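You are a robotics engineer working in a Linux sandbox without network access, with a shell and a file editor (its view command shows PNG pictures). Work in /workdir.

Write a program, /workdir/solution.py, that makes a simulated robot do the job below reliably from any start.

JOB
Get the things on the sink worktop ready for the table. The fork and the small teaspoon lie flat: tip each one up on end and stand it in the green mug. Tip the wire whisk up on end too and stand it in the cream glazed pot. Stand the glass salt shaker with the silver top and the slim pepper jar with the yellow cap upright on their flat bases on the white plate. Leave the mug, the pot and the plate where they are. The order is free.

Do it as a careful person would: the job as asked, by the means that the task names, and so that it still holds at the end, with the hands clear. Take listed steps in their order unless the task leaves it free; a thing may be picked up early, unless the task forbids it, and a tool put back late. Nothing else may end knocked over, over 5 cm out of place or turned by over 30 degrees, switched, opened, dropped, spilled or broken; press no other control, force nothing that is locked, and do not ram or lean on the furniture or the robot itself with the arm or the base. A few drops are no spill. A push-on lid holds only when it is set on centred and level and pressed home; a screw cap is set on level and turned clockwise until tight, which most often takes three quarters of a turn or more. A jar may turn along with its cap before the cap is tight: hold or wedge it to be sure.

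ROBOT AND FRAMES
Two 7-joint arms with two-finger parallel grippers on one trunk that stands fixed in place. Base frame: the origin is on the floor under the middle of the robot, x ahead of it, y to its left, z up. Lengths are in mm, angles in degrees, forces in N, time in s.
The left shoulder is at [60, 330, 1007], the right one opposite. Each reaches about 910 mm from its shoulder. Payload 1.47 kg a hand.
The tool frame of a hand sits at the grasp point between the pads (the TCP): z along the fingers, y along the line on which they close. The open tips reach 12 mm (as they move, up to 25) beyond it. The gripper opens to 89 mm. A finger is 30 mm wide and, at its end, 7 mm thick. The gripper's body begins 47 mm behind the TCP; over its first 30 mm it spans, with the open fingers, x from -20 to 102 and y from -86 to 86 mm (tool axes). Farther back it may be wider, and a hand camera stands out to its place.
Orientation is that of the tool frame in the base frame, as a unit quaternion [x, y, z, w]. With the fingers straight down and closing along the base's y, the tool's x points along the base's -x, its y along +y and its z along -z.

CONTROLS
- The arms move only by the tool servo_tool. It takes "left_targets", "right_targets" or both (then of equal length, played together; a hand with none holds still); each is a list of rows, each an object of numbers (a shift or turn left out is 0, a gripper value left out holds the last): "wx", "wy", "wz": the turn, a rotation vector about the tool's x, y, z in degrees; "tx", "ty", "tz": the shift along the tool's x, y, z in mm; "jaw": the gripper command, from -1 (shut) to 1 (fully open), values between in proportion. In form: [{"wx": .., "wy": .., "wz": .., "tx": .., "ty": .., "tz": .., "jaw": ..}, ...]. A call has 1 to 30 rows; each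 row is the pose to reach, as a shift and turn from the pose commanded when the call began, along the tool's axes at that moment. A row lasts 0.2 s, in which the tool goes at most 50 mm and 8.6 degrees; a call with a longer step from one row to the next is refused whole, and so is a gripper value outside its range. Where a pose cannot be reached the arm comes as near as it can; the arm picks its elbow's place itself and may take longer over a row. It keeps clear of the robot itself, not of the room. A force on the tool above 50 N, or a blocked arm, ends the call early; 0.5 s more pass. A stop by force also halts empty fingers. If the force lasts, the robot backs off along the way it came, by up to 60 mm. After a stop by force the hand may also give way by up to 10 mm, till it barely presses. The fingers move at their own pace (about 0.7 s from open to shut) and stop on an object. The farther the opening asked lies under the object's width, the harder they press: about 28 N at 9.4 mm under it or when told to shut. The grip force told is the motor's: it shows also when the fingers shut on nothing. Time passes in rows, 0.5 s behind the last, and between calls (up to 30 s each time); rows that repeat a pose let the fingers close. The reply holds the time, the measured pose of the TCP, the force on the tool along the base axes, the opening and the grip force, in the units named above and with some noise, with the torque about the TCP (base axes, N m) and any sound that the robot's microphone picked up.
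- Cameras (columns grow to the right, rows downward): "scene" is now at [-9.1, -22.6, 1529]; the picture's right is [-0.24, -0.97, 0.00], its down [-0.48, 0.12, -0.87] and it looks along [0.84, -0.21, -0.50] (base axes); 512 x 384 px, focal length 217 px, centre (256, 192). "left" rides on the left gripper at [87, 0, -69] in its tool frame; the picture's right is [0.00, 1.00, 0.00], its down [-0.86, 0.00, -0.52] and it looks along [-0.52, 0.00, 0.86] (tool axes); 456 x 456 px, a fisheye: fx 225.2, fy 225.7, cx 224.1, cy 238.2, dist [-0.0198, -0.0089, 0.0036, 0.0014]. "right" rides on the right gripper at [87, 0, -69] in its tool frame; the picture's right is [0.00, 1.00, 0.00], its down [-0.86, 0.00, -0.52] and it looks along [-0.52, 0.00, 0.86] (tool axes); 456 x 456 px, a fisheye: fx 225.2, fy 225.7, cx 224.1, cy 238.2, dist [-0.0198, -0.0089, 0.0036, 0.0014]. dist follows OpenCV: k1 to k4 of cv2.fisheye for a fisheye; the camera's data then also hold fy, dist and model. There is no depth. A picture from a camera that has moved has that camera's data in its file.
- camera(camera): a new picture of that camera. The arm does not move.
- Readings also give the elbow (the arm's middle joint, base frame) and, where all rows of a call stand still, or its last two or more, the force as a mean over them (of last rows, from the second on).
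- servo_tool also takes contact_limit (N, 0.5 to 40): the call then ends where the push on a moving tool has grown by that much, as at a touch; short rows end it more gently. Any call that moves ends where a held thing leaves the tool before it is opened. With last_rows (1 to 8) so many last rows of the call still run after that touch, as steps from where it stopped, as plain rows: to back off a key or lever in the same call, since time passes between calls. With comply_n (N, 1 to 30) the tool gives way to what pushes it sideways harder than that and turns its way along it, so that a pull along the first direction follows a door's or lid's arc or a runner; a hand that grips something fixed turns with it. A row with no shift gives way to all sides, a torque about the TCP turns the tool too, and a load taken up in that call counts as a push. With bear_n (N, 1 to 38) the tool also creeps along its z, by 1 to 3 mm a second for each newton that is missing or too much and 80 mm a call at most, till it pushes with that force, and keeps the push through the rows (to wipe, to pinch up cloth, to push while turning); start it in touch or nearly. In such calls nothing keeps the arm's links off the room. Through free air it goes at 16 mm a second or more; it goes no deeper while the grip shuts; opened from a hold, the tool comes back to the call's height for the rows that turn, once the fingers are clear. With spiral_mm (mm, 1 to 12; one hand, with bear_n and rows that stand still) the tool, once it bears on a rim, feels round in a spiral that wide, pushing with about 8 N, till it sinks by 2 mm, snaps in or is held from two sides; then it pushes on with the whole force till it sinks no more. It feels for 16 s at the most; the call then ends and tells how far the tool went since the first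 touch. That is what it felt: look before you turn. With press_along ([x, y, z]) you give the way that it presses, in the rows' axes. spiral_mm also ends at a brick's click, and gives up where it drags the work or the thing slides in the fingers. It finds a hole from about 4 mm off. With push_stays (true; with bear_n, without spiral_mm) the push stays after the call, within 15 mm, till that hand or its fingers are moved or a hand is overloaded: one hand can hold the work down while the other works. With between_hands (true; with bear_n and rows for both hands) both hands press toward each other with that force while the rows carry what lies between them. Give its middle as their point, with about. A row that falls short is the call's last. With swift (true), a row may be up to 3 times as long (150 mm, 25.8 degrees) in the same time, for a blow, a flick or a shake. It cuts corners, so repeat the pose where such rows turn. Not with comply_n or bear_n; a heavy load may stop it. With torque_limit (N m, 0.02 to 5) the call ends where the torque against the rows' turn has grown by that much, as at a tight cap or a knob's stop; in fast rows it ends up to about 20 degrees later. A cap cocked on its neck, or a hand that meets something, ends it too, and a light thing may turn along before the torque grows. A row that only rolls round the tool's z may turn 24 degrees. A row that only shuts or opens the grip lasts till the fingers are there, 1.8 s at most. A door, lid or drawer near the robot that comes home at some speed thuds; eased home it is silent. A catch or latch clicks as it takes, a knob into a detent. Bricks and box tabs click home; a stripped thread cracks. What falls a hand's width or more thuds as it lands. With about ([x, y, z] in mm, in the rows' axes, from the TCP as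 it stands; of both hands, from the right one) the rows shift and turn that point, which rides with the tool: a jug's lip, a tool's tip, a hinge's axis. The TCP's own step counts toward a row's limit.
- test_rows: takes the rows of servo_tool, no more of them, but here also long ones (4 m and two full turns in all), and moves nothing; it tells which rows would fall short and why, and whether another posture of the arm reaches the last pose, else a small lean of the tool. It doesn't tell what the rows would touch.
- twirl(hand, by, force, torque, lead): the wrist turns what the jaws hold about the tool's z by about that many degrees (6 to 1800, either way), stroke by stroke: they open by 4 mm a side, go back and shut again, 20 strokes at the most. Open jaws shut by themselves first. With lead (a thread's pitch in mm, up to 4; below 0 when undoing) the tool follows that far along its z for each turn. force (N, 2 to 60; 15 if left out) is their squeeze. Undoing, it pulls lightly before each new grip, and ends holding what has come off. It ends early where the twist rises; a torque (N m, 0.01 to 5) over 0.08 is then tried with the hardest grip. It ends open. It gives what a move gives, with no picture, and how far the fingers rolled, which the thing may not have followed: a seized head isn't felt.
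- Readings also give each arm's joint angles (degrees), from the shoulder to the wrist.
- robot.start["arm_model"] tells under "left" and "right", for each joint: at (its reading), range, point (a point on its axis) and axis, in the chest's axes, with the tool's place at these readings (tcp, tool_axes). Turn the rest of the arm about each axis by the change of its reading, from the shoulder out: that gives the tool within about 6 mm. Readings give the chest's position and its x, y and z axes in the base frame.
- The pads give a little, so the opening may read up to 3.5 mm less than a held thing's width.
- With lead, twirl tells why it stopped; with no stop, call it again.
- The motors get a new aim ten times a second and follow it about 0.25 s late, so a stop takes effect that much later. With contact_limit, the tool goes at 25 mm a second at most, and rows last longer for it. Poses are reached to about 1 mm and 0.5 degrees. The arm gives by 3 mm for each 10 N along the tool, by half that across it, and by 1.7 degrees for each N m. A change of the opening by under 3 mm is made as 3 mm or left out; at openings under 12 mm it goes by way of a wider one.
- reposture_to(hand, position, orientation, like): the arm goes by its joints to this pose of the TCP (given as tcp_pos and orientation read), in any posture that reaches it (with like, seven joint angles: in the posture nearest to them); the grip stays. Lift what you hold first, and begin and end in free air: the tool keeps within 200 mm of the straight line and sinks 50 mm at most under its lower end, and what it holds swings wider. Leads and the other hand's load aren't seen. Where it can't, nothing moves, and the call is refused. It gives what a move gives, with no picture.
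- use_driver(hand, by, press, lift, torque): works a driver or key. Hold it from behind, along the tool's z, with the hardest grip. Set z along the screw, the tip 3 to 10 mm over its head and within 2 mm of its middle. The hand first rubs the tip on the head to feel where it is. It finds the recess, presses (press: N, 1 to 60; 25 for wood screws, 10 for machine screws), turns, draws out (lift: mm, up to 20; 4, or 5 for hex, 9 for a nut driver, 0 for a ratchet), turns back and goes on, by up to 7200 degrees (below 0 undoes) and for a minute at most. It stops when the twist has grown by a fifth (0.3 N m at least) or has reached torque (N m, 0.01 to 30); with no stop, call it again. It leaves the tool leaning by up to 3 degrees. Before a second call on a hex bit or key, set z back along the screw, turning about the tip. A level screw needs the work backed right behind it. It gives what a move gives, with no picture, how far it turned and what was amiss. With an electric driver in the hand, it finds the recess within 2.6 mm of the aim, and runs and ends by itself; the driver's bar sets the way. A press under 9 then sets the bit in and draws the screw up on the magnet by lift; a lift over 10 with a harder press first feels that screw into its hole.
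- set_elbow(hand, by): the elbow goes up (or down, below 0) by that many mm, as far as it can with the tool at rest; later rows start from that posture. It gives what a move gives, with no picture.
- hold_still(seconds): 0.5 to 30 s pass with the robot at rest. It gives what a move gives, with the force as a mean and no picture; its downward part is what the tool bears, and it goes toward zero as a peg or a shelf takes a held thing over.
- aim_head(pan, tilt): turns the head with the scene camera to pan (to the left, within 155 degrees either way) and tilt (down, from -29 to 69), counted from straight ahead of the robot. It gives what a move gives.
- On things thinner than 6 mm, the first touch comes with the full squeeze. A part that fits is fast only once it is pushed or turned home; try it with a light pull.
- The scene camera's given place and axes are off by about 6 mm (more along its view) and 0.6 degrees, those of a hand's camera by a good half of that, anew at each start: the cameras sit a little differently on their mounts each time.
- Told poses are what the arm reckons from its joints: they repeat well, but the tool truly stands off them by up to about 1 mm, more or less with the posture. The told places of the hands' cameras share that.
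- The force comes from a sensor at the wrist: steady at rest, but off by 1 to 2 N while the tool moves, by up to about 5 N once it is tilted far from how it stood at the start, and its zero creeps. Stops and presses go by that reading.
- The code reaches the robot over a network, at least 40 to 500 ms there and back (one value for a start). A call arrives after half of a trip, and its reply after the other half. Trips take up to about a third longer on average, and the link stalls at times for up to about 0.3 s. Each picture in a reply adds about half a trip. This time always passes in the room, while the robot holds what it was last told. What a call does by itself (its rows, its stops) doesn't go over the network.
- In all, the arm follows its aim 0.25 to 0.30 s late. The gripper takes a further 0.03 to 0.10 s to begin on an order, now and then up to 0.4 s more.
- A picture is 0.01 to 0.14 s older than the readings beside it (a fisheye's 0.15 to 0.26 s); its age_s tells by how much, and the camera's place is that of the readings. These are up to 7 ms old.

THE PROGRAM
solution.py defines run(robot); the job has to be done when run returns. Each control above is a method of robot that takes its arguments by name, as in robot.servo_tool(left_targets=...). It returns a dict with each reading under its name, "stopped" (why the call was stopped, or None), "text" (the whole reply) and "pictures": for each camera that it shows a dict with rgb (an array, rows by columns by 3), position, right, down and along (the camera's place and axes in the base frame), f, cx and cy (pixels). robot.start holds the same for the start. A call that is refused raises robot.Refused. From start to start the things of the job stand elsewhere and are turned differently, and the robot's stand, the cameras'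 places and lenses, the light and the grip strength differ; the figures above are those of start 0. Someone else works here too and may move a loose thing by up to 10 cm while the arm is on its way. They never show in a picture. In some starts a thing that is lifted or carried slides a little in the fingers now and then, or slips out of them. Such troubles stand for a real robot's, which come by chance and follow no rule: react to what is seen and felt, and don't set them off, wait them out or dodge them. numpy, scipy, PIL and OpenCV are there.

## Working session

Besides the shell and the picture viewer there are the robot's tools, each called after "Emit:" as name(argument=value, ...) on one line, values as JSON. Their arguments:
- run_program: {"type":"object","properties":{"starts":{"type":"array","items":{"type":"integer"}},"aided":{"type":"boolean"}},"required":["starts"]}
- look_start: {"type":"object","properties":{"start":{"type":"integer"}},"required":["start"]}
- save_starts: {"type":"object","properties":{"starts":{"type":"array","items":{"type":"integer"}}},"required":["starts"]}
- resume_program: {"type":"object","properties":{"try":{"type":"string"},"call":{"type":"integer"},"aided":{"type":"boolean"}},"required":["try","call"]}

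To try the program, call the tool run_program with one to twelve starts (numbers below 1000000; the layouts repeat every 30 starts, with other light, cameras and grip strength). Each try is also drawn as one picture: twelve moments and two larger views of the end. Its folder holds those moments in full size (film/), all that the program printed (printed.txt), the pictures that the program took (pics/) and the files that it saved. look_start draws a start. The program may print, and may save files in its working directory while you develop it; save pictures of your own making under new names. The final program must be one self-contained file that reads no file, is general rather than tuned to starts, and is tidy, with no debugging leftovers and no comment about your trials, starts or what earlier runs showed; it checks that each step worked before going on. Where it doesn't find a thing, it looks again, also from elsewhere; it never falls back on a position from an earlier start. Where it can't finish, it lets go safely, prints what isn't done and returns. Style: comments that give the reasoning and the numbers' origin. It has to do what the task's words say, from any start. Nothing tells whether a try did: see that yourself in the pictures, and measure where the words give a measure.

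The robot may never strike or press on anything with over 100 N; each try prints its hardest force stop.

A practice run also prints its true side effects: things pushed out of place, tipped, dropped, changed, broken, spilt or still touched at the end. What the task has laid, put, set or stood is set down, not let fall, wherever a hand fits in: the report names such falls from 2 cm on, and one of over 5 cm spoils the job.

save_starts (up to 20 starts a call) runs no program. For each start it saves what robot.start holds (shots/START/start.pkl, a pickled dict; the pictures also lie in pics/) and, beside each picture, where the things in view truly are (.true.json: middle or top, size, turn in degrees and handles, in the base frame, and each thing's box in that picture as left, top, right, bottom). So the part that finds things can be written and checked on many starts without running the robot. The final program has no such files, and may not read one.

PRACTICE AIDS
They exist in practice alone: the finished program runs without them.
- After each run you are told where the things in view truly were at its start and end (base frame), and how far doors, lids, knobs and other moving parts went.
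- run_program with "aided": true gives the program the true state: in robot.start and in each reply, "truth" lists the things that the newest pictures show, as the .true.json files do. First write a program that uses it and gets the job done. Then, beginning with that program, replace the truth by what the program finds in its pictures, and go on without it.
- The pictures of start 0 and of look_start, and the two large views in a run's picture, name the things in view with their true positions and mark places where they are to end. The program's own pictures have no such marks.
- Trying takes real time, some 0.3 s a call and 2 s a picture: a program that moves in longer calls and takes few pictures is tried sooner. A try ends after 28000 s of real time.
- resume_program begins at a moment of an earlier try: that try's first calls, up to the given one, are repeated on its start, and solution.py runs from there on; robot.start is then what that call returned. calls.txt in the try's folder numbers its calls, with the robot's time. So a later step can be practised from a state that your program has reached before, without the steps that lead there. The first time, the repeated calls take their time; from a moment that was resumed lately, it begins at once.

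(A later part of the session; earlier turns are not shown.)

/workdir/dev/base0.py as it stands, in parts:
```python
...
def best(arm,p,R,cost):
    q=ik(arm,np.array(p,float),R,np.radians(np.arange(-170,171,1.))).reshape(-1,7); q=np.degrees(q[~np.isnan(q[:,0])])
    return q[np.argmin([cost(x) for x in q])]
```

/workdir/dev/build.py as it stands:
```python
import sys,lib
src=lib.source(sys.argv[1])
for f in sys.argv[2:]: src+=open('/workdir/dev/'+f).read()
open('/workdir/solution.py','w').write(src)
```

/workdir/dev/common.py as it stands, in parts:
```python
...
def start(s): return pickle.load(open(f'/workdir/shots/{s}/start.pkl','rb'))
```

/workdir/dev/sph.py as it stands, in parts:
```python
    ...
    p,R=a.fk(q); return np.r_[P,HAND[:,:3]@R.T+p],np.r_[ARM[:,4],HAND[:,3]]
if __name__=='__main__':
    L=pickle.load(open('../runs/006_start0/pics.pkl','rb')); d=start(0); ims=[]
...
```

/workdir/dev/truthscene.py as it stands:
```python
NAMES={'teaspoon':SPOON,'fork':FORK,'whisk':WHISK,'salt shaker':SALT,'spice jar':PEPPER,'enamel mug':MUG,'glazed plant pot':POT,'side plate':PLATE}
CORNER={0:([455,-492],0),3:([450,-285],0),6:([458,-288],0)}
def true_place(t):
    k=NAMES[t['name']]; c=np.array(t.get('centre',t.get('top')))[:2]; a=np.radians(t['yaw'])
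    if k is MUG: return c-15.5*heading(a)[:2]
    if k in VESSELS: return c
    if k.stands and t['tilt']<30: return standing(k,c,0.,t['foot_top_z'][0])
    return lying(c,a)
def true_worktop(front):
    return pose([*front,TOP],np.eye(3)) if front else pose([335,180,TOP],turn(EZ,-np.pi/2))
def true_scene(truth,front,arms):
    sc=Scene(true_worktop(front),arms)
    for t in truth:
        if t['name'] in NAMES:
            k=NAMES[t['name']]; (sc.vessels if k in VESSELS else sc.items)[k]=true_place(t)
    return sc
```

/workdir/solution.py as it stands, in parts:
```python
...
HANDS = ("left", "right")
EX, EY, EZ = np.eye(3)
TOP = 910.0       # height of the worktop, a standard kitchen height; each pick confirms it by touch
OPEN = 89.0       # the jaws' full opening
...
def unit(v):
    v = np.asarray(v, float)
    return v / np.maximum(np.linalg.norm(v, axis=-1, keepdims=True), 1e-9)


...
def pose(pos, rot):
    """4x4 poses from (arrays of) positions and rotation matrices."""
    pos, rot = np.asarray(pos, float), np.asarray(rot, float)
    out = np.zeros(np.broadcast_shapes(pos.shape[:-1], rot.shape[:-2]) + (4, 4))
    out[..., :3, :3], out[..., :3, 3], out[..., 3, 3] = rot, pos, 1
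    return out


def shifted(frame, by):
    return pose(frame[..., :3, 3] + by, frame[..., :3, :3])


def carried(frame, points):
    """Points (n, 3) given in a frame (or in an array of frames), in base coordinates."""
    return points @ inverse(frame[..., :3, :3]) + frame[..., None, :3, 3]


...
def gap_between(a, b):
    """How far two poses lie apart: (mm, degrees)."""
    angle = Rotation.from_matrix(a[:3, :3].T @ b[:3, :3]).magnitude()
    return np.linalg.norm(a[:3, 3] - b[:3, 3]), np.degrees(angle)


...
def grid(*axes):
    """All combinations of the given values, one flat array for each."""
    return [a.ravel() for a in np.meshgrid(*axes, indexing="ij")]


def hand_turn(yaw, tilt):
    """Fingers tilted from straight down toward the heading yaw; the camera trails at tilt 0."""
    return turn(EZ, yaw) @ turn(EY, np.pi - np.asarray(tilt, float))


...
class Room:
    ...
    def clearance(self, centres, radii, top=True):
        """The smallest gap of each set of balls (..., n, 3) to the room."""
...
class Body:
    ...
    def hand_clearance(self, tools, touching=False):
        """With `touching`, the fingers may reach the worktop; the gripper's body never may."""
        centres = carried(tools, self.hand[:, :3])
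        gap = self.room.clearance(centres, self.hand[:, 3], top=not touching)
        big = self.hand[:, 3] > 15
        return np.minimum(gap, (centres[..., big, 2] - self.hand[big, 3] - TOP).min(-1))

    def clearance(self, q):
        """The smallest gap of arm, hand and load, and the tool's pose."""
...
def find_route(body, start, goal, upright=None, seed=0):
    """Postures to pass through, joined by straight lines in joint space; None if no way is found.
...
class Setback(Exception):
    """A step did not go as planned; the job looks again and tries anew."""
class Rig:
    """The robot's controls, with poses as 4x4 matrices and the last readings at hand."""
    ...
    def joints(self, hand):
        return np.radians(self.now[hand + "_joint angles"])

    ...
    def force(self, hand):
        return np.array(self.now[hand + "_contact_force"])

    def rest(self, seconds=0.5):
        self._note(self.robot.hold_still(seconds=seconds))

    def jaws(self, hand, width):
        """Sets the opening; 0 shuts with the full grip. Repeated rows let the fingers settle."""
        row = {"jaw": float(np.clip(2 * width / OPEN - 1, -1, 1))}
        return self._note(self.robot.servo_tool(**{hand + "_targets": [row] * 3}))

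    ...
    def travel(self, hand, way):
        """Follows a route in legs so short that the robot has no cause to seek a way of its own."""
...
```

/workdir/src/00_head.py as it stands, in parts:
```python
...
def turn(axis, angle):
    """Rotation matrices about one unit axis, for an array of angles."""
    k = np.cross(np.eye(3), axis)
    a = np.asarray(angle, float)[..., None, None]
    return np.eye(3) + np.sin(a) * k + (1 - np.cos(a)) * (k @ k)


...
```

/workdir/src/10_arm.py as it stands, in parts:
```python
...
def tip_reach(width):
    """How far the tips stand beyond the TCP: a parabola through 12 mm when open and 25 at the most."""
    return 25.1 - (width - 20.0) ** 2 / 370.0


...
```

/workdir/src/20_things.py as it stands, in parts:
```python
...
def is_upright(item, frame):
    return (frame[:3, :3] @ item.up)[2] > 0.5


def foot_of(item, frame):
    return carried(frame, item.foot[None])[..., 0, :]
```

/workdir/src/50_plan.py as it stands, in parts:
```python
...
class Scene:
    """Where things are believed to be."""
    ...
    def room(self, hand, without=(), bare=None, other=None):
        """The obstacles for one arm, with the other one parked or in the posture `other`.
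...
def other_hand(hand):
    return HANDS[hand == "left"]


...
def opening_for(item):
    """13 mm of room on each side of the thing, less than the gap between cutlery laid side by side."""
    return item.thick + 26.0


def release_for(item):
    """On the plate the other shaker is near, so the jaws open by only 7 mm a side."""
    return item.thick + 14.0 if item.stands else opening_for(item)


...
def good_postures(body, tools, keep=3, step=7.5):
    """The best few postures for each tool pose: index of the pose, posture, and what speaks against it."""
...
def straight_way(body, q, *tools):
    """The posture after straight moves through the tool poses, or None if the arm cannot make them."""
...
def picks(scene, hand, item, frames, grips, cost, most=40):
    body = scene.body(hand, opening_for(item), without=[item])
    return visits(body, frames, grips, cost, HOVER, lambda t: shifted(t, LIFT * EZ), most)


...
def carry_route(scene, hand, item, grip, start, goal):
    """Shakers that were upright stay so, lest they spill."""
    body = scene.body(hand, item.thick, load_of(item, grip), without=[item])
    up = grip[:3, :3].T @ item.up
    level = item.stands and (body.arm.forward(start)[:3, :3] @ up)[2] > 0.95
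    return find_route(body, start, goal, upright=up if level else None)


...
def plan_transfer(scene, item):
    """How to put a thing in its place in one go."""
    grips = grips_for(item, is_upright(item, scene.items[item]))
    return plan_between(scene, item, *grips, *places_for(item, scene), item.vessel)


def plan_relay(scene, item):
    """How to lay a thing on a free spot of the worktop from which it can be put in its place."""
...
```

```bash
cd /workdir && cat > src/55_views.py <<'E'
# --------------------------------------------------------------------------- choosing views

CAMERA = np.array([87.0, 0, -69])    # a hand's camera in the tool frame
SIGHT = unit([-0.3, 0, 0.95])        # the middle of that part of its picture which the gripper leaves free


def viewpoints(scene, hand, start, point, distance, slant, earlier=(), target=None):
    """(cost, posture), best first, from which a hand sees a point at about `slant` from the vertical.

    Views from the directions of the `earlier` pictures count as poor ones.
    """
    yaw, tilt, reach = grid(np.radians(np.arange(0, 360, 20)), np.radians(np.arange(-87, 55, 10)), [1.0, 1.2, 1.5])
    rot = hand_turn(yaw, tilt)
    sight = rot @ SIGHT
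    eyes = point - (distance * reach)[:, None] * sight
    tools = pose(eyes - rot @ CAMERA, rot)
    cost = ((np.arccos(-sight[:, 2]) - slant) / np.radians(22)) ** 2 + 3 * (reach - 1)
    for picture in earlier:
        cost += 2.5 * np.exp(-(1 - sight @ unit(point - picture["position"])) / 0.1)
    line = point + np.linspace(0.15, 1, 10)[:, None] * (eyes - point)[:, None]
    if len(scene.vessels) == len(VESSELS):
        cost += 0.1 * np.clip(20 - scene.room(hand, without=target or ()).clearance(line, 0.0, top=False), 0, 40)
    body = scene.body(hand, OPEN)
    live = np.flatnonzero((cost < cost.min() + 5) & (body.hand_clearance(tools) > 20))
    index, q, awkward = good_postures(body, tools[live], keep=2, step=10.0)
    cost = cost[live[index]] + awkward + 0.2 * np.linalg.norm(q - start, axis=1)
    return [(cost[k], q[k]) for k in np.argsort(cost)[:4]]


E
cat > dev/eyes_truth.py <<'E'
# ---- development only: the truth stands in for perception
import pickle
LOG=[]
_pic=Rig.picture
def _picture(self,camera):
    r=self.robot.camera(camera=camera); p=dict(r['pictures'][camera]); p['truth']=r.get('truth')
    p['joints']={h:self.joints(h) for h in HANDS}; p['widths']={h:self.width(h) for h in HANDS}; p['tools']={h:self.tool(h) for h in HANDS}; p['camera']=camera; p['tag']=TAG[0]; p['clock']=self.now['clock']
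    LOG.append(p); return p
Rig.picture=_picture
TAG=['']
def _seen(thing,pictures):
    for p in pictures[::-1]:
        for t in p['truth']:
            if NAMES.get(t['name']) is thing: return t
def find_worktop(rig):
    T={t['name']:t for t in rig.robot.start['truth']}
    pot=T['glazed plant pot']['centre']
    if pot[1]>0:
        return true_worktop([455,-492] if pot[1]<150 else [452,-286])
    return true_worktop(None)
def find_vessel(vessel,pictures,scene,near=None):
    t=_seen(vessel,pictures); return None if t is None else true_place(t)
def find_item(item,pictures,scene,near=None):
    t=_seen(item,pictures)
    if t is None or (t['foot_top_z'][0]>TOP+3 and not item.stands) or t['foot_top_z'][0]<800: return None
    return true_place(t)
def find_placed(item,pictures,scene):
    t=_seen(item,pictures); print('  placed?',t)
    if t is None or np.linalg.norm(t['centre'][:2]-scene.vessels[item.vessel])>item.vessel.inner+15: return None
    if item.stands: return true_place(t) if t['tilt']<10 else None
    return scene.items[item] if t['tilt']>35 else None
def spy(job,item,tag,hand):
    TAG[0]=tag+' '+item.name
    job.rig.rest()
    for c in (hand,'scene'):
        t=_seen(item,[job.rig.picture(c)])
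    tool=job.rig.tool(hand)
    if t: print('  spy',tag,'centre in tool',(tool[:3,:3].T@(t['centre']-tool[:3,3])).round(1),'tilt',t['tilt'],'yaw',t['yaw'],t['foot_top_z'],'w',job.rig.width(hand),'F',job.rig.force(hand))
    TAG[0]=''
_run=run
def run(robot):
    try: _run(robot)
    finally: pickle.dump((dict(robot.start),LOG),open('log.pkl','wb'))
E
cat > src/80_job.py <<'E'
# --------------------------------------------------------------------------- the job

class Job:
    def __init__(self, robot):
        self.rig = Rig(robot)
        self.scene = Scene(find_worktop(self.rig), self.rig.arms)
        self.busy = None      # the hand that is away from its parking place

    # ---- moving with empty hands

    def go(self, hand, goal, width=OPEN):
        """Takes one arm to a posture, with the other one parked."""
        if self.busy not in (None, hand):
            self.park(self.busy)
        self.busy = hand
        self.move(hand, goal, width)

    def move(self, hand, goal, width):
        rig = self.rig
        if rig.width(hand) > width + 5:
            rig.jaws(hand, width)
        body = self.scene.body(hand, rig.width(hand), other=rig.joints(other_hand(hand)))
        way = find_route(body, rig.joints(hand), goal)
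        if way is None:
            raise Setback(f"no clear way for the {hand} arm")
        rig.travel(hand, way)
        if rig.width(hand) < width - 5:
            rig.jaws(hand, width)

    def park(self, hand):
        self.move(hand, self.scene.parked[hand], OPEN)
        self.busy = None

    # ---- looking

    def snap(self, hand):
        self.rig.rest()      # a hand's picture is a quarter of a second old
        return self.rig.picture(hand)

    def look(self, point, distance, slant=0.0, earlier=(), target=None):
        """A picture of a point from whichever hand sees it best."""
        choices = []
        for hand in HANDS:
            found = viewpoints(self.scene, hand, self.rig.joints(hand), point, distance, slant, earlier, target)
            choices += [(cost + 0.7 * (hand != self.busy), hand, q) for cost, q in found]
        for _, hand, q in sorted(choices, key=lambda choice: choice[0])[:3]:
            try:
                self.go(hand, q)
                return self.snap(hand)
            except Setback as setback:
                print(setback)
        raise Setback("no view to be had")

    def survey(self):
        scene = self.scene
        spots = carried(scene.worktop, np.array([(150, 160, 0), (150, 460, 0), (450, 460, 0), (450, 160, 0)], float))
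        pictures = [self.look(spot, 360) for spot in spots[np.argsort(-spots[:, 1].round(-2), kind="stable")]]
        for vessel in VESSELS:
            scene.vessels[vessel] = find_vessel(vessel, pictures, scene)
        for item in ITEMS:
            scene.items[item] = find_item(item, pictures, scene)

    # ---- taking and setting down

    def take(self, item, plan):
        rig, scene, hand, visit = self.rig, self.scene, plan.hand, plan.take
        self.go(hand, visit.q, opening_for(item))
        for width in (OPEN, 70.0):
            if width > rig.width(hand) + 5 and scene.body(hand, width).hand_clearance(visit.above) > 5:
                rig.jaws(hand, width)
        frame = find_item(item, [self.snap(hand)], scene, near=scene.items[item])
        if frame is None:
            del scene.items[item]
            raise Setback(f"the {item.name} is no longer there")
        scene.items[item] = frame
        if is_upright(item, frame):
            frame = shifted(visit.frame, foot_of(item, frame) - foot_of(item, visit.frame))
        tool = frame @ plan.grip
        off, turned = gap_between(tool, visit.tool)
        above, lifted = shifted(tool, HOVER * EZ), shifted(tool, LIFT * EZ)
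        if (off > 20 or turned > 12 or visit.body.hand_clearance(tool, touching=True) < 1
                or straight_way(visit.body, rig.joints(hand), above, tool, lifted) is None):
            raise Setback(f"the {item.name} has moved")
        rig.jaws(hand, opening_for(item))
        rig.line(hand, above)
        stopped = rig.line(hand, shifted(tool, (0 if item.round else 7) * EZ), touch=6)
        print('down', stopped, (rig.tool(hand) - tool)[:3, 3].round(1))
        if not item.round:
            stopped = rig.line(hand, shifted(tool, -4 * EZ), step=2, touch=4)
            print('touch', stopped, (rig.tool(hand) - tool)[:3, 3].round(1), rig.force(hand))
            rig.line(hand, shifted(rig.tool(hand), 1.0 * EZ))
        rig.jaws(hand, 0)
        print('shut', rig.width(hand), rig.now[hand + '_finger_force'], rig.force(hand))
        grip = np.linalg.inv(frame) @ rig.tool(hand)
        stopped = rig.line(hand, lifted, step=10)
        print('lifted', stopped, rig.width(hand), 'planned centre in tool', np.linalg.inv(grip)[:3, 3].round(1))
        spy(self, item, 'lifted', hand)
        if rig.width(hand) < 0.4 * item.thick:
            del scene.items[item]
            raise Setback(f"the {item.name} is not in the hand")

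    def put(self, item, plan):
        rig, scene, hand, visit = self.rig, self.scene, plan.hand, plan.put
        way = carry_route(scene, hand, item, plan.grip, rig.joints(hand), visit.q)
        if way is None:
            way = np.array([rig.joints(hand), visit.q])
            print('NO ROUTE')
        try:
            rig.travel(hand, way)
        except Setback:
            print(rig.now['text'])
            del scene.items[item]
            raise
        spy(self, item, 'above', hand)
        stopped = rig.line(hand, shifted(visit.tool, 12 * EZ), touch=4)
        print('down', stopped, (rig.tool(hand) - visit.tool)[:3, 3].round(1))
        if not stopped:
            stopped = rig.line(hand, shifted(visit.tool, -10 * EZ), step=2, touch=3)
            print('touch', stopped, (rig.tool(hand) - visit.tool)[:3, 3].round(1), rig.force(hand))
        spy(self, item, 'down', hand)
        rig.jaws(hand, release_for(item))
        spy(self, item, 'open', hand)
        stopped = rig.line(hand, shifted(rig.tool(hand), visit.away[:3, 3] - visit.tool[:3, 3]), step=10)
        spy(self, item, 'away', hand)
        scene.items[item] = visit.frame
        if plan.vessel:
            scene.placed.add(item)

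    def handle(self, item):
        scene = self.scene
        if item not in scene.items:
            pictures = [self.look(carried(scene.worktop, np.array([[305.0, 310, 0]]))[0], 420)]
            frame = find_item(item, pictures, scene)
            if frame is None:
                raise Setback("not found")
            scene.items[item] = frame
        TAG[0] = 'close ' + item.name
        self.look(scene.items[item][:3, 3], 210, target=[item])
        TAG[0] = 'hover ' + item.name
        plan = plan_transfer(scene, item) or plan_relay(scene, item)
        if plan is None:
            raise Setback(f"no way to move the {item.name}")
        print('==', item.name, plan.hand, 'relay' if plan.vessel is None else '', 't', self.rig.now['clock'])
        self.take(item, plan)
        self.put(item, plan)
        if plan.vessel:
            TAG[0] = 'check ' + item.name
            vessel = item.vessel
            picture = self.look(np.r_[scene.vessels[vessel], vessel.rim], 260, np.radians(35), target=[vessel, *scene.placed])
            if find_placed(item, [picture], scene) is None:
                scene.placed.discard(item)
                del scene.items[item]
                raise Setback("not placed")

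    def do(self):
        for hand in HANDS[::-1]:
            self.park(hand)
        TAG[0] = 'survey'
        self.survey()
        for item in ITEMS:
            for _ in range(4):
                if item in self.scene.placed:
                    break
                try:
                    self.handle(item)
                except Setback as setback:
                    print('SETBACK', setback)
        self.park(self.busy)
        TAG[0] = 'end'
        for c in ('left', 'right', 'scene'):
            self.snap(c)


def run(robot):
    Job(robot).do()
E
python3 dev/build.py 80 truthscene.py eyes_truth.py && python3 -c "
import ast;ast.parse(open('/workdir/solution.py').read())"
```

```text
(no output)
```

Emit:
run_program(starts=[1], aided=true)

```text
start 1: the program ran to its end; ended at 472 s after 260 calls; force stops 0; side effects: teaspoon on the floor; picture: runs/009_start1/film.png
truly, at the start (base frame, mm): teaspoon middle [589.0, 163.0, 917.0], turned -3.0 degrees; enamel mug middle [894.0, 94.0, 950.0], turned 10.0 degrees; fork middle [603.0, 85.0, 921.0], turned -180.0 degrees; whisk middle [466.0, -2.0, 936.0], turned 11.0 degrees; glazed plant pot middle [893.0, -120.0, 1017.0], turned 90.0 degrees; spice jar middle [492.0, -270.0, 960.0], turned 177.0 degrees; side plate top [652.0, -226.0, 916.0], turned 16.0 degrees; salt shaker middle [413.0, -224.0, 954.0], turned -131.0 degrees; lid middle [492.0, -270.0, 1004.0], turned 177.0 degrees
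truly, at the end (base frame, mm): enamel mug middle [901.0, 95.0, 950.0], turned 10.0 degrees; fork middle [919.0, 98.0, 986.0], turned -173.0 degrees; whisk middle [867.0, -111.0, 1035.0], turned -6.0 degrees; glazed plant pot middle [893.0, -120.0, 1017.0], turned 90.0 degrees; spice jar middle [620.0, -224.0, 966.0], turned -166.0 degrees; side plate top [652.0, -226.0, 916.0], turned 16.0 degrees; salt shaker middle [683.0, -225.0, 960.0], turned -116.0 degrees
truly, parts that move: sink unit cupboard door turns from 0 (shut) to 94 (open) degrees: 0 at the start, 0 to 0 on the way, 0 at the end
500e+01] tilt 106 yaw -1.0 [908.0, 1204.0] w 20.7 F [-0.2  0.2  1.4]
  spy open centre in tool [-140.5    5.8   45.7] tilt 122 yaw -6.0 [900.0, 1170.0] w 46.8 F [0.  0.4 1.2]
  spy away centre in tool [-140.5    5.4  101.2] tilt 122 yaw -6.0 [900.0, 1170.0] w 46.8 F [0.2 0.4 1.2]
  placed? {'name': 'whisk', 'centre': [867.0, -111.0, 1035.0], 'size': [289.0, 56.0, 53.0], 'yaw': -6.0, 'tilt': 122, 'foot_top_z': [900.0, 1170.0], 'handles': [[824.0, -112.0, 1104.0]]}
== salt shaker right  t 334.2
down None [-0.  -0.2  0.2]
shut 36.0 27.7 [-0.1  0.   0. ]
lifted None 36.0 planned centre in tool [-19.5  -0.1  28.2]
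  spy lifted centre in tool [-0.9  0.2 29.2] tilt 1 yaw -131.0 [954.0, 1042.0] w 36.0 F [ 0.  -0.1 -1.3]
  spy above centre in tool [-0.9 -0.3 28.6] tilt 0 yaw -116.0 [960.0, 1049.0] w 36.0 F [ 0.   0.  -1.1]
down None [-0.1 -0.3 12.3]
touch stopped in row 9 (right hand): the force on the tool changed by as much as was asked; the commanded pose now lies on the row's line, as far along as the tool got [0.5 0.  0.4] [0.2 0.1 0. ]
  spy down centre in tool [-1.2 -0.1 29. ] tilt 0 yaw -116.0 [916.0, 1005.0] w 36.0 F [0.  0.1 0.1]
  spy open centre in tool [-1.2 -0.1 29. ] tilt 0 yaw -116.0 [916.0, 1004.0] w 49.1 F [0.  0.  0.2]
  spy away centre in tool [-1.2 -0.2 84.3] tilt 0 yaw -116.0 [916.0, 1004.0] w 49.1 F [0.1 0.  0.2]
  placed? {'name': 'salt shaker', 'centre': [683.0, -225.0, 960.0], 'size': [42.0, 42.0, 88.0], 'yaw': -116.0, 'tilt': 0, 'foot_top_z': [916.0, 1004.0]}
== pepper jar right  t 398.8
down None [-1.1  0.  -1. ]
shut 42.0 27.9 [0.  0.5 2.7]
lifted None 39.3 planned centre in tool [-20.8  -0.3  23.9]
  spy lifted centre in tool [ 0.9 -0.5 69.7] tilt 0 yaw 179.0 [910.0, 1010.0] w 39.3 F [ 0.1  0.2 -0.1]
  spy above centre in tool [ 0.  -0.6 69.2] tilt 1 yaw -166.0 [917.0, 1017.0] w 39.3 F [ 0.   0.  -1.6]
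down stopped in row 1 (right hand): the force on the tool changed by as much as was asked; the commanded pose now lies on the row's line, as far along as the tool got [-0.7  0.1 45. ]
  spy down centre in tool [-0.3 -0.5 69.7] tilt 1 yaw -166.0 [916.0, 1017.0] w 39.3 F [0.2 0.  0.1]
  spy open centre in tool [-0.3 -1.5 69.7] tilt 0 yaw -166.0 [916.0, 1016.0] w 57.1 F [ 0.1  0.2 -0.1]
  spy away centre in tool [ -1.8  -1.3 123.7] tilt 0 yaw -166.0 [916.0, 1016.0] w 57.1 F [ 0.2  0.3 -0.2]
  placed? {'name': 'spice jar', 'centre': [620.0, -224.0, 966.0], 'size': [43.0, 43.0, 100.0], 'yaw': -166.0, 'tilt': 0, 'foot_top_z': [916.0, 1016.0]}
```

```bash
cd /workdir && cut -c1-260 runs/009_start1/printed.txt
```

```text
== teaspoon left  t 43.5
down None [-0.7  0.2  7.2]
touch stopped in row 6 (left hand): the force on the tool changed by as much as was asked; the commanded pose now lies on the row's line, as far along as the tool got [-1.  -0.2 -0. ] [0.2 0.4 0.6]
shut 0.0 21.5 [0.  0.  2.8]
lifted stopped in row 3 (left hand): the held thing left the tool; the commanded pose is now the measured one 0.0 planned centre in tool [-38.8   0.4  50.7]
  spy lifted centre in tool [-33.4   2.8  63.2] tilt 0 yaw -2.0 [910.0, 924.0] w 0.0 F [ 0.1  0.4 -0.2]
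SETBACK the teaspoon is not in the hand
== teaspoon left  t 90.4
down None [0.1 0.4 6.2]
touch stopped in row 6 (left hand): the force on the tool changed by as much as was asked; the commanded pose now lies on the row's line, as far along as the tool got [-0.1 -0.4 -0. ] [0.1 0.8 0.6]
shut 0.0 22.4 [0.3 0.1 2.1]
lifted None 0.0 planned centre in tool [-29.9   1.1  46.4]
  spy lifted centre in tool [-16.    1.2  79.3] tilt 5 yaw -6.0 [909.0, 925.0] w 0.0 F [ 0.3  0.6 -0.1]
SETBACK the teaspoon is not in the hand
== teaspoon left  t 130.9
down None [-0.2  0.2  6.9]
touch stopped in row 6 (left hand): the force on the tool changed by as much as was asked; the commanded pose now lies on the row's line, as far along as the tool got [-0.4  0.4  0.3] [0.2 0.5 0.6]
shut 8.3 27.6 [0.2 0.5 0.9]
lifted None 8.3 planned centre in tool [-46.3  -0.3  25.9]
  spy lifted centre in tool [-334.6   -6.5  970.5] tilt 176 yaw 22.0 [-3.0, 19.0] w 0.0 F [0.4 0.5 0.4]
SETBACK the teaspoon is not in the hand
stopped (left hand): the held thing left the tool; the commanded pose is now the measured one
SETBACK not found
== fork left  t 177.3
down None [ 0.1 -0.2  7.9]
touch stopped in row 6 (left hand): the force on the tool changed by as much as was asked; the commanded pose now lies on the row's line, as far along as the tool got [ 0.1 -0.1 -0.4] [0.  0.4 1.1]
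shut 10.9 27.9 [0.4 0.3 0.5]
lifted None 10.9 planned centre in tool [-48.   -0.4  25.3]
  spy lifted centre in tool [-48.1   0.5  15.1] tilt 0 yaw 180.0 [954.0, 977.0] w 10.9 F [0.2 0.2 0.1]
  spy above centre in tool [-44.4  -0.3  23.8] tilt 88 yaw -114.0 [1009.0, 1206.0] w 10.4 F [ 0.7  1.1 -0.6]
down None [-0.4  0.7 11.4]
touch stopped in row 11 (left hand): the force on the tool changed by as much as was asked; the commanded pose now lies on the row's line, as far along as the tool got [-0.1  0.7 -2.7] [1.1 1.1 0.5]
  spy down centre in tool [-44.4   1.   20.1] tilt 84 yaw -132.0 [912.0, 1110.0] w 10.4 F [ 1.2  1.  -0.1]
  spy open centre in tool [-68.2  -2.9  27.1] tilt 53 yaw -173.0 [902.0, 1070.0] w 35.2 F [ 1.   1.  -0.2]
  spy away centre in tool [-67.6  -2.7  82. ] tilt 53 yaw -173.0 [902.0, 1070.0] w 35.2 F [ 0.8  1.2 -0.2]
  placed? {'name': 'fork', 'centre': [919.0, 98.0, 986.0], 'size': [195.0, 25.0, 22.0], 'yaw': -173.0, 'tilt': 53, 'foot_top_z': [902.0, 1070.0], 'handles': [[938.0, 100.0, 1006.0]]}
== whisk right  t 246.3
down None [-0.4 -0.2 -0.4]
shut 20.7 27.6 [ 0.1  0.2 -0.3]
lifted None 20.7 planned centre in tool [-112.     0.9   54.4]
  spy lifted centre in tool [-117.2    0.8   29.2] tilt 1 yaw 11.0 [953.0, 1010.0] w 20.7 F [ 0.2  0.2 -1. ]
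  spy above centre in tool [-116.    -0.7   35.2] tilt 105 yaw 0.0 [1135.0, 1431.0] w 20.7 F [-0.1  0.4  0.3]
down None [-0.2 -0.6 12.1]
touch stopped in row 10 (right hand): the force on the tool changed by as much as was asked; the commanded pose now lies on the row's line, as far along as the tool got [-0.8  0.8 -0.5] [-0.5  0.4  1.7]
  spy down centre in tool [-1.163e+02  1.000e-01  3.500e+01] tilt 106 yaw -1.0 [908.0, 1204.0] w 20.7 F [-0.2  0.2  1.4]
  spy open centre in tool [-140.5    5.8   45.7] tilt 122 yaw -6.0 [900.0, 1170.0] w 46.8 F [0.  0.4 1.2]
  spy away centre in tool [-140.5    5.4  101.2] tilt 122 yaw -6.0 [900.0, 1170.0] w 46.8 F [0.2 0.4 1.2]
  placed? {'name': 'whisk', 'centre': [867.0, -111.0, 1035.0], 'size': [289.0, 56.0, 53.0], 'yaw': -6.0, 'tilt': 122, 'foot_top_z': [900.0, 1170.0], 'handles': [[824.0, -112.0, 1104.0]]}
== salt shaker right  t 334.2
down None [-0.  -0.2  0.2]
shut 36.0 27.7 [-0.1  0.   0. ]
lifted None 36.0 planned centre in tool [-19.5  -0.1  28.2]
  spy lifted centre in tool [-0.9  0.2 29.2] tilt 1 yaw -131.0 [954.0, 1042.0] w 36.0 F [ 0.  -0.1 -1.3]
  spy above centre in tool [-0.9 -0.3 28.6] tilt 0 yaw -116.0 [960.0, 1049.0] w 36.0 F [ 0.   0.  -1.1]
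down None [-0.1 -0.3 12.3]
touch stopped in row 9 (right hand): the force on the tool changed by as much as was asked; the commanded pose now lies on the row's line, as far along as the tool got [0.5 0.  0.4] [0.2 0.1 0. ]
  spy down centre in tool [-1.2 -0.1 29. ] tilt 0 yaw -116.0 [916.0, 1005.0] w 36.0 F [0.  0.1 0.1]
  spy open centre in tool [-1.2 -0.1 29. ] tilt 0 yaw -116.0 [916.0, 1004.0] w 49.1 F [0.  0.  0.2]
  spy away centre in tool [-1.2 -0.2 84.3] tilt 0 yaw -116.0 [916.0, 1004.0] w 49.1 F [0.1 0.  0.2]
  placed? {'name': 'salt shaker', 'centre': [683.0, -225.0, 960.0], 'size': [42.0, 42.0, 88.0], 'yaw': -116.0, 'tilt': 0, 'foot_top_z': [916.0, 1004.0]}
== pepper jar right  t 398.8
down None [-1.1  0.  -1. ]
shut 42.0 27.9 [0.  0.5 2.7]
lifted None 39.3 planned centre in tool [-20.8  -0.3  23.9]
  spy lifted centre in tool [ 0.9 -0.5 69.7] tilt 0 yaw 179.0 [910.0, 1010.0] w 39.3 F [ 0.1  0.2 -0.1]
  spy above centre in tool [ 0.  -0.6 69.2] tilt 1 yaw -166.0 [917.0, 1017.0] w 39.3 F [ 0.   0.  -1.6]
down stopped in row 1 (right hand): the force on the tool changed by as much as was asked; the commanded pose now lies on the row's line, as far along as the tool got [-0.7  0.1 45. ]
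  spy down centre in tool [-0.3 -0.5 69.7] tilt 1 yaw -166.0 [916.0, 1017.0] w 39.3 F [0.2 0.  0.1]
  spy open centre in tool [-0.3 -1.5 69.7] tilt 0 yaw -166.0 [916.0, 1016.0] w 57.1 F [ 0.1  0.2 -0.1]
  spy away centre in tool [ -1.8  -1.3 123.7] tilt 0 yaw -166.0 [916.0, 1016.0] w 57.1 F [ 0.2  0.3 -0.2]
  placed? {'name': 'spice jar', 'centre': [620.0, -224.0, 966.0], 'size': [43.0, 43.0, 100.0], 'yaw': -166.0, 'tilt': 0, 'foot_top_z': [916.0, 1016.0]}
```

View /workdir/runs/009_start1/film.png

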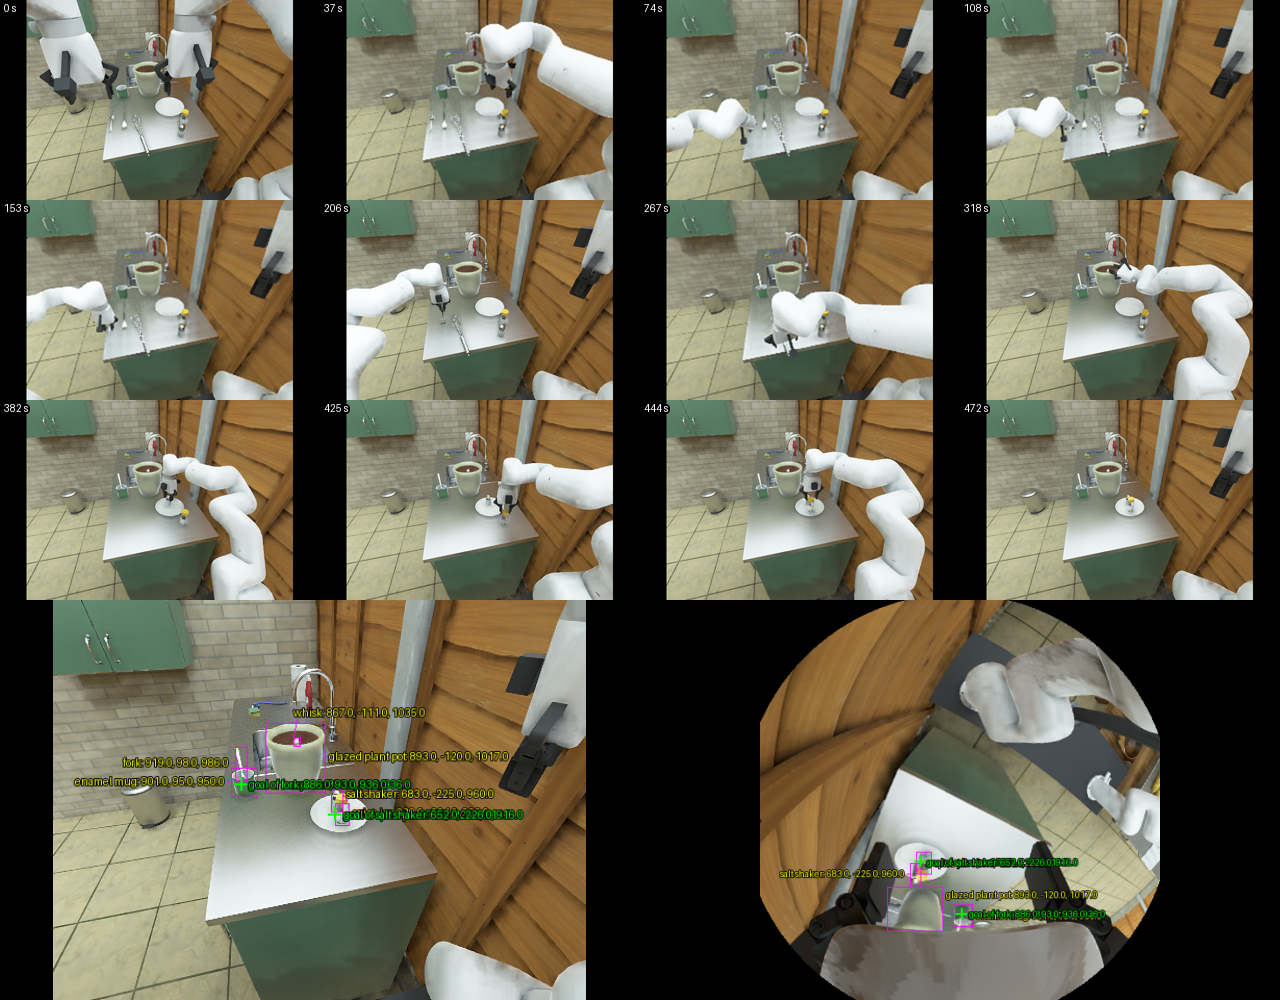

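```bash
cd /workdir/dev && cat > show.py <<'E'
import pickle,numpy as np,cv2,sys,re,glob
def load(run): return pickle.load(open(glob.glob('/workdir/runs/%03d_*/log.pkl'%int(run))[0],'rb'))
def sheet(ims,path,cols=3,size=456,labels=None):
    out=[]
    for i,im in enumerate(ims):
        im=cv2.resize(np.ascontiguousarray(im),(size,size),interpolation=cv2.INTER_CUBIC if im.shape[0]<size else cv2.INTER_AREA)
        if labels: cv2.putText(im,labels[i],(3,14),0,.45,(255,255,0),1)
        out.append(im)
    while len(out)%cols: out.append(0*out[0])
    cv2.imwrite(path,np.vstack([np.hstack(out[i:i+cols]) for i in range(0,len(out),cols)])[...,::-1])
if __name__=='__main__':
    st,L=load(sys.argv[1]); sel=[(i,p) for i,p in enumerate(L) if re.search(sys.argv[2],'%d %s %s'%(i,p['camera'],p['tag']))]
    sheet([p['rgb'] for i,p in sel],'/workdir/pics/a.png',int(sys.argv[3]) if len(sys.argv)>3 else 3,int(sys.argv[4]) if len(sys.argv)>4 else 456,['%d %s %s'%(i,p['camera'],p['tag']) for i,p in sel]); print(len(sel))
E
python3 show.py 9 '(left|right) (lifted (fork|whisk|salt|pepper)|above (fork|whisk)|down fork|hover fork|check fork)'
```

```text
9
```

View /workdir/pics/a.png

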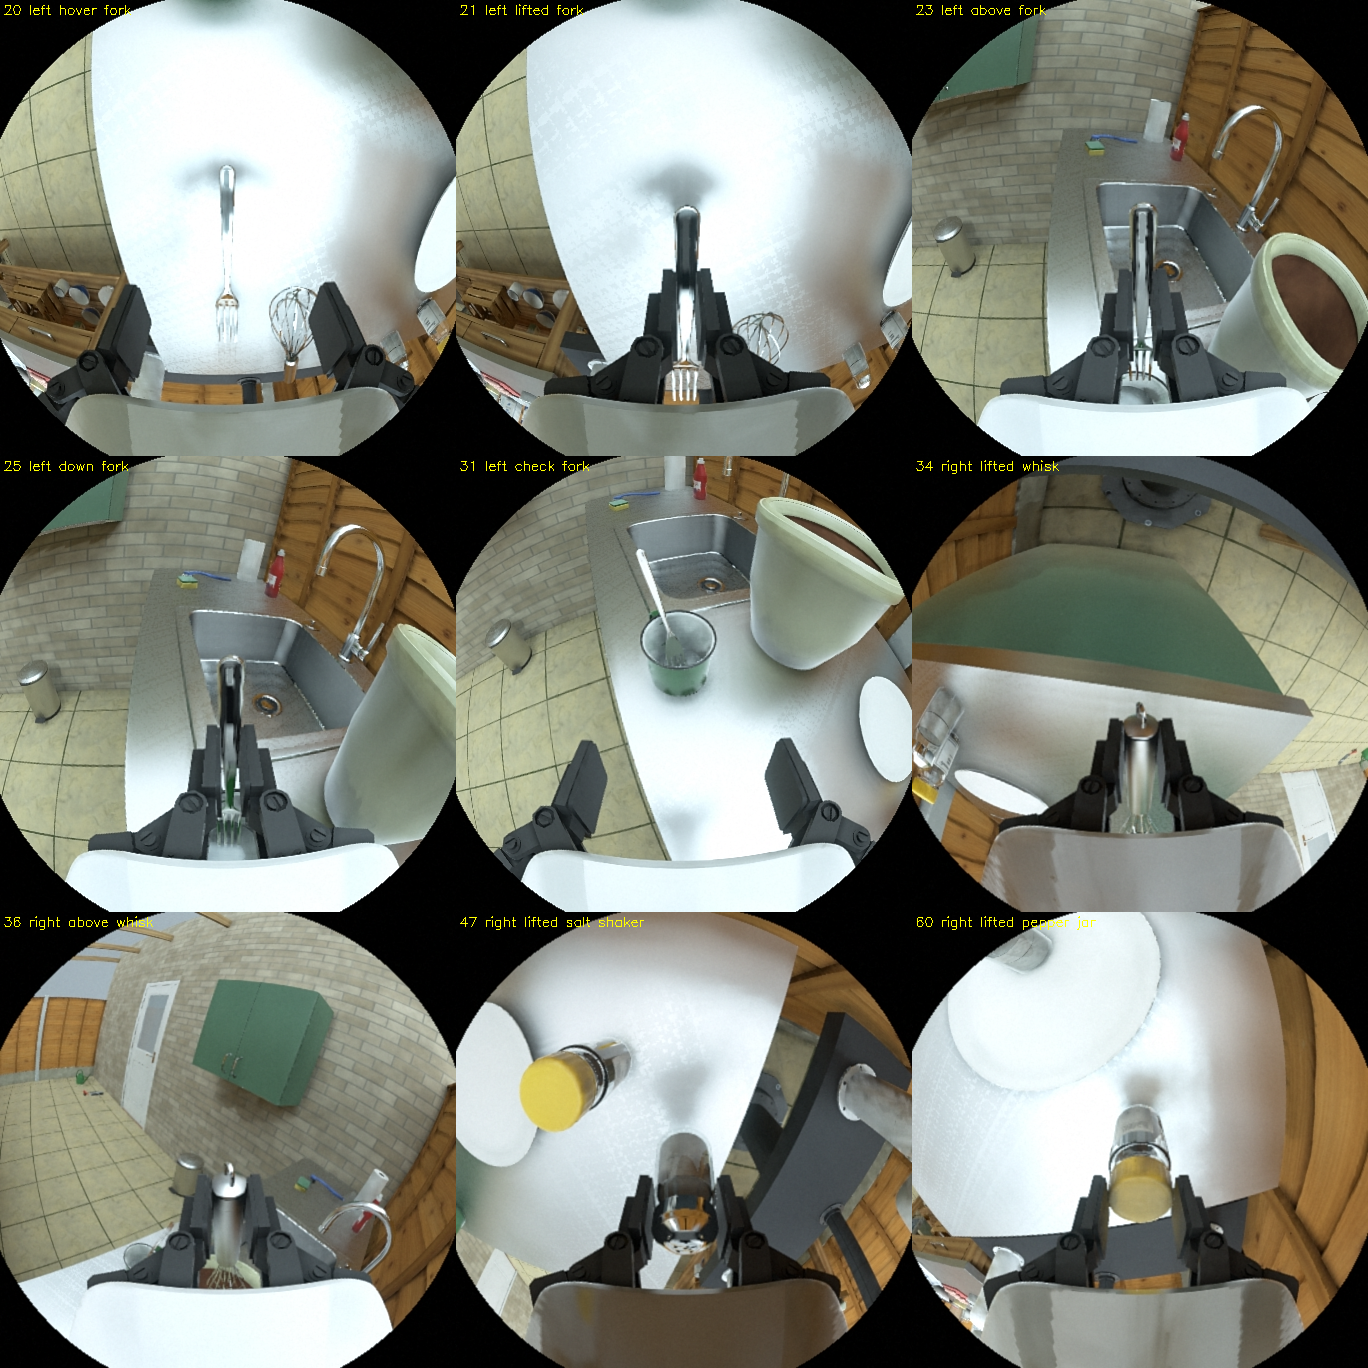

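```bash
cd /workdir && cat > dev/exp_pinch.py <<'E'
def run(robot):
    np.set_printoptions(precision=1,suppress=True)
    job=Job(robot); rig,scene=job.rig,job.scene
    for h in HANDS[::-1]: job.park(h)
    for t in rig.picture('scene')['truth']:
        if t['name'] in NAMES:
            k=NAMES[t['name']]; (scene.vessels if k in VESSELS else scene.items)[k]=true_place(t)
    hand='left'
    for item,trials in ((SPOON,[(-46,0),(-36,0),(-26,0),(-16,0),(-36,12),(-36,-12),(-26,12),(-26,24)]),(FORK,[(-62,0),(-48,0),(-32,0),(-20,0),(-48,12),(-48,-12),(-32,12),(-32,24)])):
        for n,(x,tilt) in enumerate(trials):
            a=np.radians(tilt); rot=hand_turn(0.,a); grip=pose(np.array([x,0,15*abs(np.sin(a))])-rot[:,2]*tip_reach(item.thick),rot)
            if n==0:
                v=picks(scene,hand,item,scene.items[item][None],grip[None],0.)[0][0]; job.go(hand,v.q,opening_for(item))
            frame=true_place(_seen(item,[rig.picture(hand)])); scene.items[item]=frame; tool=frame@grip
            rig.jaws(hand,opening_for(item)); rig.line(hand,shifted(tool,25*EZ)); rig.line(hand,shifted(tool,6*EZ),touch=6)
            rig.line(hand,shifted(tool,-4*EZ),step=2,touch=4); z=(rig.tool(hand)-tool)[2,3]
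            rig.line(hand,shifted(rig.tool(hand),-0.7*EZ)); f0=rig.force(hand)[2]
            rig.jaws(hand,0); w=rig.width(hand); f1=rig.force(hand)[2]
            rig.line(hand,shifted(tool,20*EZ),step=10); rig.rest(); t=_seen(item,[rig.picture(hand)]); w2=rig.width(hand)
            out='%s x%d tilt%d z%.1f F %.1f %.1f w %.1f %.1f tilt %d %s'%(item.name,x,tilt,z,f0,f1,w,w2,t['tilt'],t['foot_top_z'])
            if w2>3:
                # tip the head down onto the worktop, 8 mm too far
                lever=(48 if item is SPOON else 60)-x; ang=np.arcsin(30/lever); c=tool[:3,3]+20*EZ+tool[:3,2]*24; R=turn(frame[:3,1],ang)
                m0=np.array(rig.now[hand+'_ft_torque']); F0=rig.force(hand)
                rig.line(hand,pose(c+R@(tool[:3,3]+20*EZ-c),R@tool[:3,:3]),step=2); rig.rest(); t=_seen(item,[rig.picture(hand)])
                out+=' | pressed %.0f deg: F %.1f M %.3f tilt %d w %.1f'%(np.degrees(ang),(rig.force(hand)-F0)[2],(np.array(rig.now[hand+'_ft_torque'])-m0)@frame[:3,1],t['tilt'],rig.width(hand))
                rig.line(hand,shifted(tool,20*EZ)); rig.line(hand,shifted(tool,2*EZ),touch=3)
            print(out)
            rig.jaws(hand,opening_for(item)); rig.line(hand,shifted(tool,50*EZ))
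E
python3 dev/build.py 80 truthscene.py eyes_truth.py exp_pinch.py
```

```text
(no output)
```

Emit:
run_program(starts=[25], aided=true)

```text
start 25: the program ran to its end; ended at 350 s after 265 calls; force stops 0; side effects: none; picture: runs/010_start25/film.png
truly, at the start (base frame, mm): teaspoon middle [399.0, 91.0, 917.0], turned -79.0 degrees; enamel mug middle [936.0, 89.0, 950.0], turned -14.0 degrees; fork middle [540.0, 31.0, 921.0], turned -180.0 degrees; whisk middle [540.0, -34.0, 937.0], turned -180.0 degrees; glazed plant pot middle [883.0, -156.0, 1017.0], turned -91.0 degrees; spice jar middle [418.0, -258.0, 960.0], turned 153.0 degrees; side plate top [590.0, -224.0, 916.0], turned 90.0 degrees; salt shaker middle [446.0, -136.0, 954.0], turned -147.0 degrees; lid middle [418.0, -258.0, 1004.0], turned 153.0 degrees
truly, at the end (base frame, mm): teaspoon middle [375.0, 99.0, 914.0], turned -34.0 degrees; enamel mug middle [936.0, 89.0, 950.0], turned -14.0 degrees; fork middle [537.0, 25.0, 921.0], turned -173.0 degrees; whisk middle [540.0, -34.0, 937.0], turned -180.0 degrees; glazed plant pot middle [883.0, -156.0, 1017.0], turned -91.0 degrees; spice jar middle [418.0, -258.0, 960.0], turned 153.0 degrees; side plate top [590.0, -224.0, 916.0], turned 90.0 degrees; salt shaker middle [446.0, -136.0, 954.0], turned -147.0 degrees; side plate middle [590.0, -224.0, 920.0], turned 90.0 degrees; lid middle [418.0, -258.0, 1004.0], turned 153.0 degrees
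truly, parts that move: sink unit cupboard door turns from 0 (shut) to 94 (open) degrees: 0 at the start, 0 to 0 on the way, 0 at the end
teaspoon x-46 tilt0 z-0.6 F 2.7 3.1 w 9.2 9.2 tilt 1 [929.0, 943.0] | pressed 19 deg: F 0.2 M -0.059 tilt 13 w 8.8
teaspoon x-36 tilt0 z-0.4 F 2.2 4.0 w 8.8 8.8 tilt 4 [927.0, 944.0] | pressed 21 deg: F 1.0 M -0.169 tilt 92 w 2.8
teaspoon x-26 tilt0 z-0.3 F 2.2 4.4 w 8.4 8.4 tilt 18 [925.0, 948.0] | pressed 24 deg: F 0.9 M 0.011 tilt 28 w 8.0
teaspoon x-16 tilt0 z-0.3 F 2.3 3.1 w 7.6 7.6 tilt 10 [927.0, 946.0] | pressed 28 deg: F 0.1 M 0.037 tilt 24 w 7.6
teaspoon x-36 tilt12 z-0.6 F 1.8 9.4 w 2.8 2.0 tilt 78 [909.0, 950.0]
teaspoon x-36 tilt-12 z-0.2 F 2.3 3.6 w 7.6 2.8 tilt 86 [916.0, 957.0]
teaspoon x-26 tilt12 z-0.4 F 1.6 2.8 w 8.4 8.4 tilt 18 [925.0, 948.0] | pressed 24 deg: F 0.2 M 0.037 tilt 27 w 8.4
teaspoon x-26 tilt24 z-0.7 F 1.5 1.1 w 0.0 0.0 tilt 12 [899.0, 928.0]
fork x-62 tilt0 z-0.9 F 1.7 3.4 w 11.2 11.2 tilt 2 [928.0, 951.0] | pressed 14 deg: F -0.6 M 0.053 tilt 10 w 11.2
fork x-48 tilt0 z-0.8 F 1.5 2.4 w 10.8 10.8 tilt 0 [929.0, 951.0] | pressed 16 deg: F 0.0 M 0.094 tilt 11 w 10.8
fork x-32 tilt0 z-0.8 F 1.5 3.1 w 9.9 9.9 tilt 0 [928.0, 951.0] | pressed 19 deg: F 0.2 M 0.036 tilt 14 w 9.9
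fork x-20 tilt0 z-0.8 F 1.7 3.5 w 9.2 9.2 tilt 0 [929.0, 951.0] | pressed 22 deg: F -0.4 M 0.078 tilt 15 w 9.2
fork x-48 tilt12 z-0.8 F 2.1 3.4 w 10.8 10.8 tilt 0 [929.0, 951.0] | pressed 16 deg: F 0.5 M -0.018 tilt 11 w 10.8
fork x-48 tilt-12 z-0.9 F 1.4 2.6 w 9.9 9.9 tilt 0 [929.0, 951.0] | pressed 16 deg: F 0.4 M 0.092 tilt 11 w 9.9
fork x-32 tilt12 z-0.8 F 2.2 2.9 w 9.9 9.9 tilt 0 [929.0, 952.0] | pressed 19 deg: F 0.0 M 0.058 tilt 14 w 9.9
fork x-32 tilt24 z-0.8 F 4.8 5.7 w 9.9 9.9 tilt 1 [926.0, 949.0] | pressed 19 deg: F 0.0 M -0.062 tilt 14 w 9.9
```

```bash
cd /workdir/dev && python3 - <<'E'
from show import *
import json,glob
fs=sorted(glob.glob('../runs/010_start25/pics/*_left.png'))[1:22]
ims=[cv2.imread(f)[170:420,100:350,::-1] for f in fs]
sheet(ims,'../pics/a.png',6,260,[f[-12:-4] for f in fs])
E
```

```text
(no output)
```

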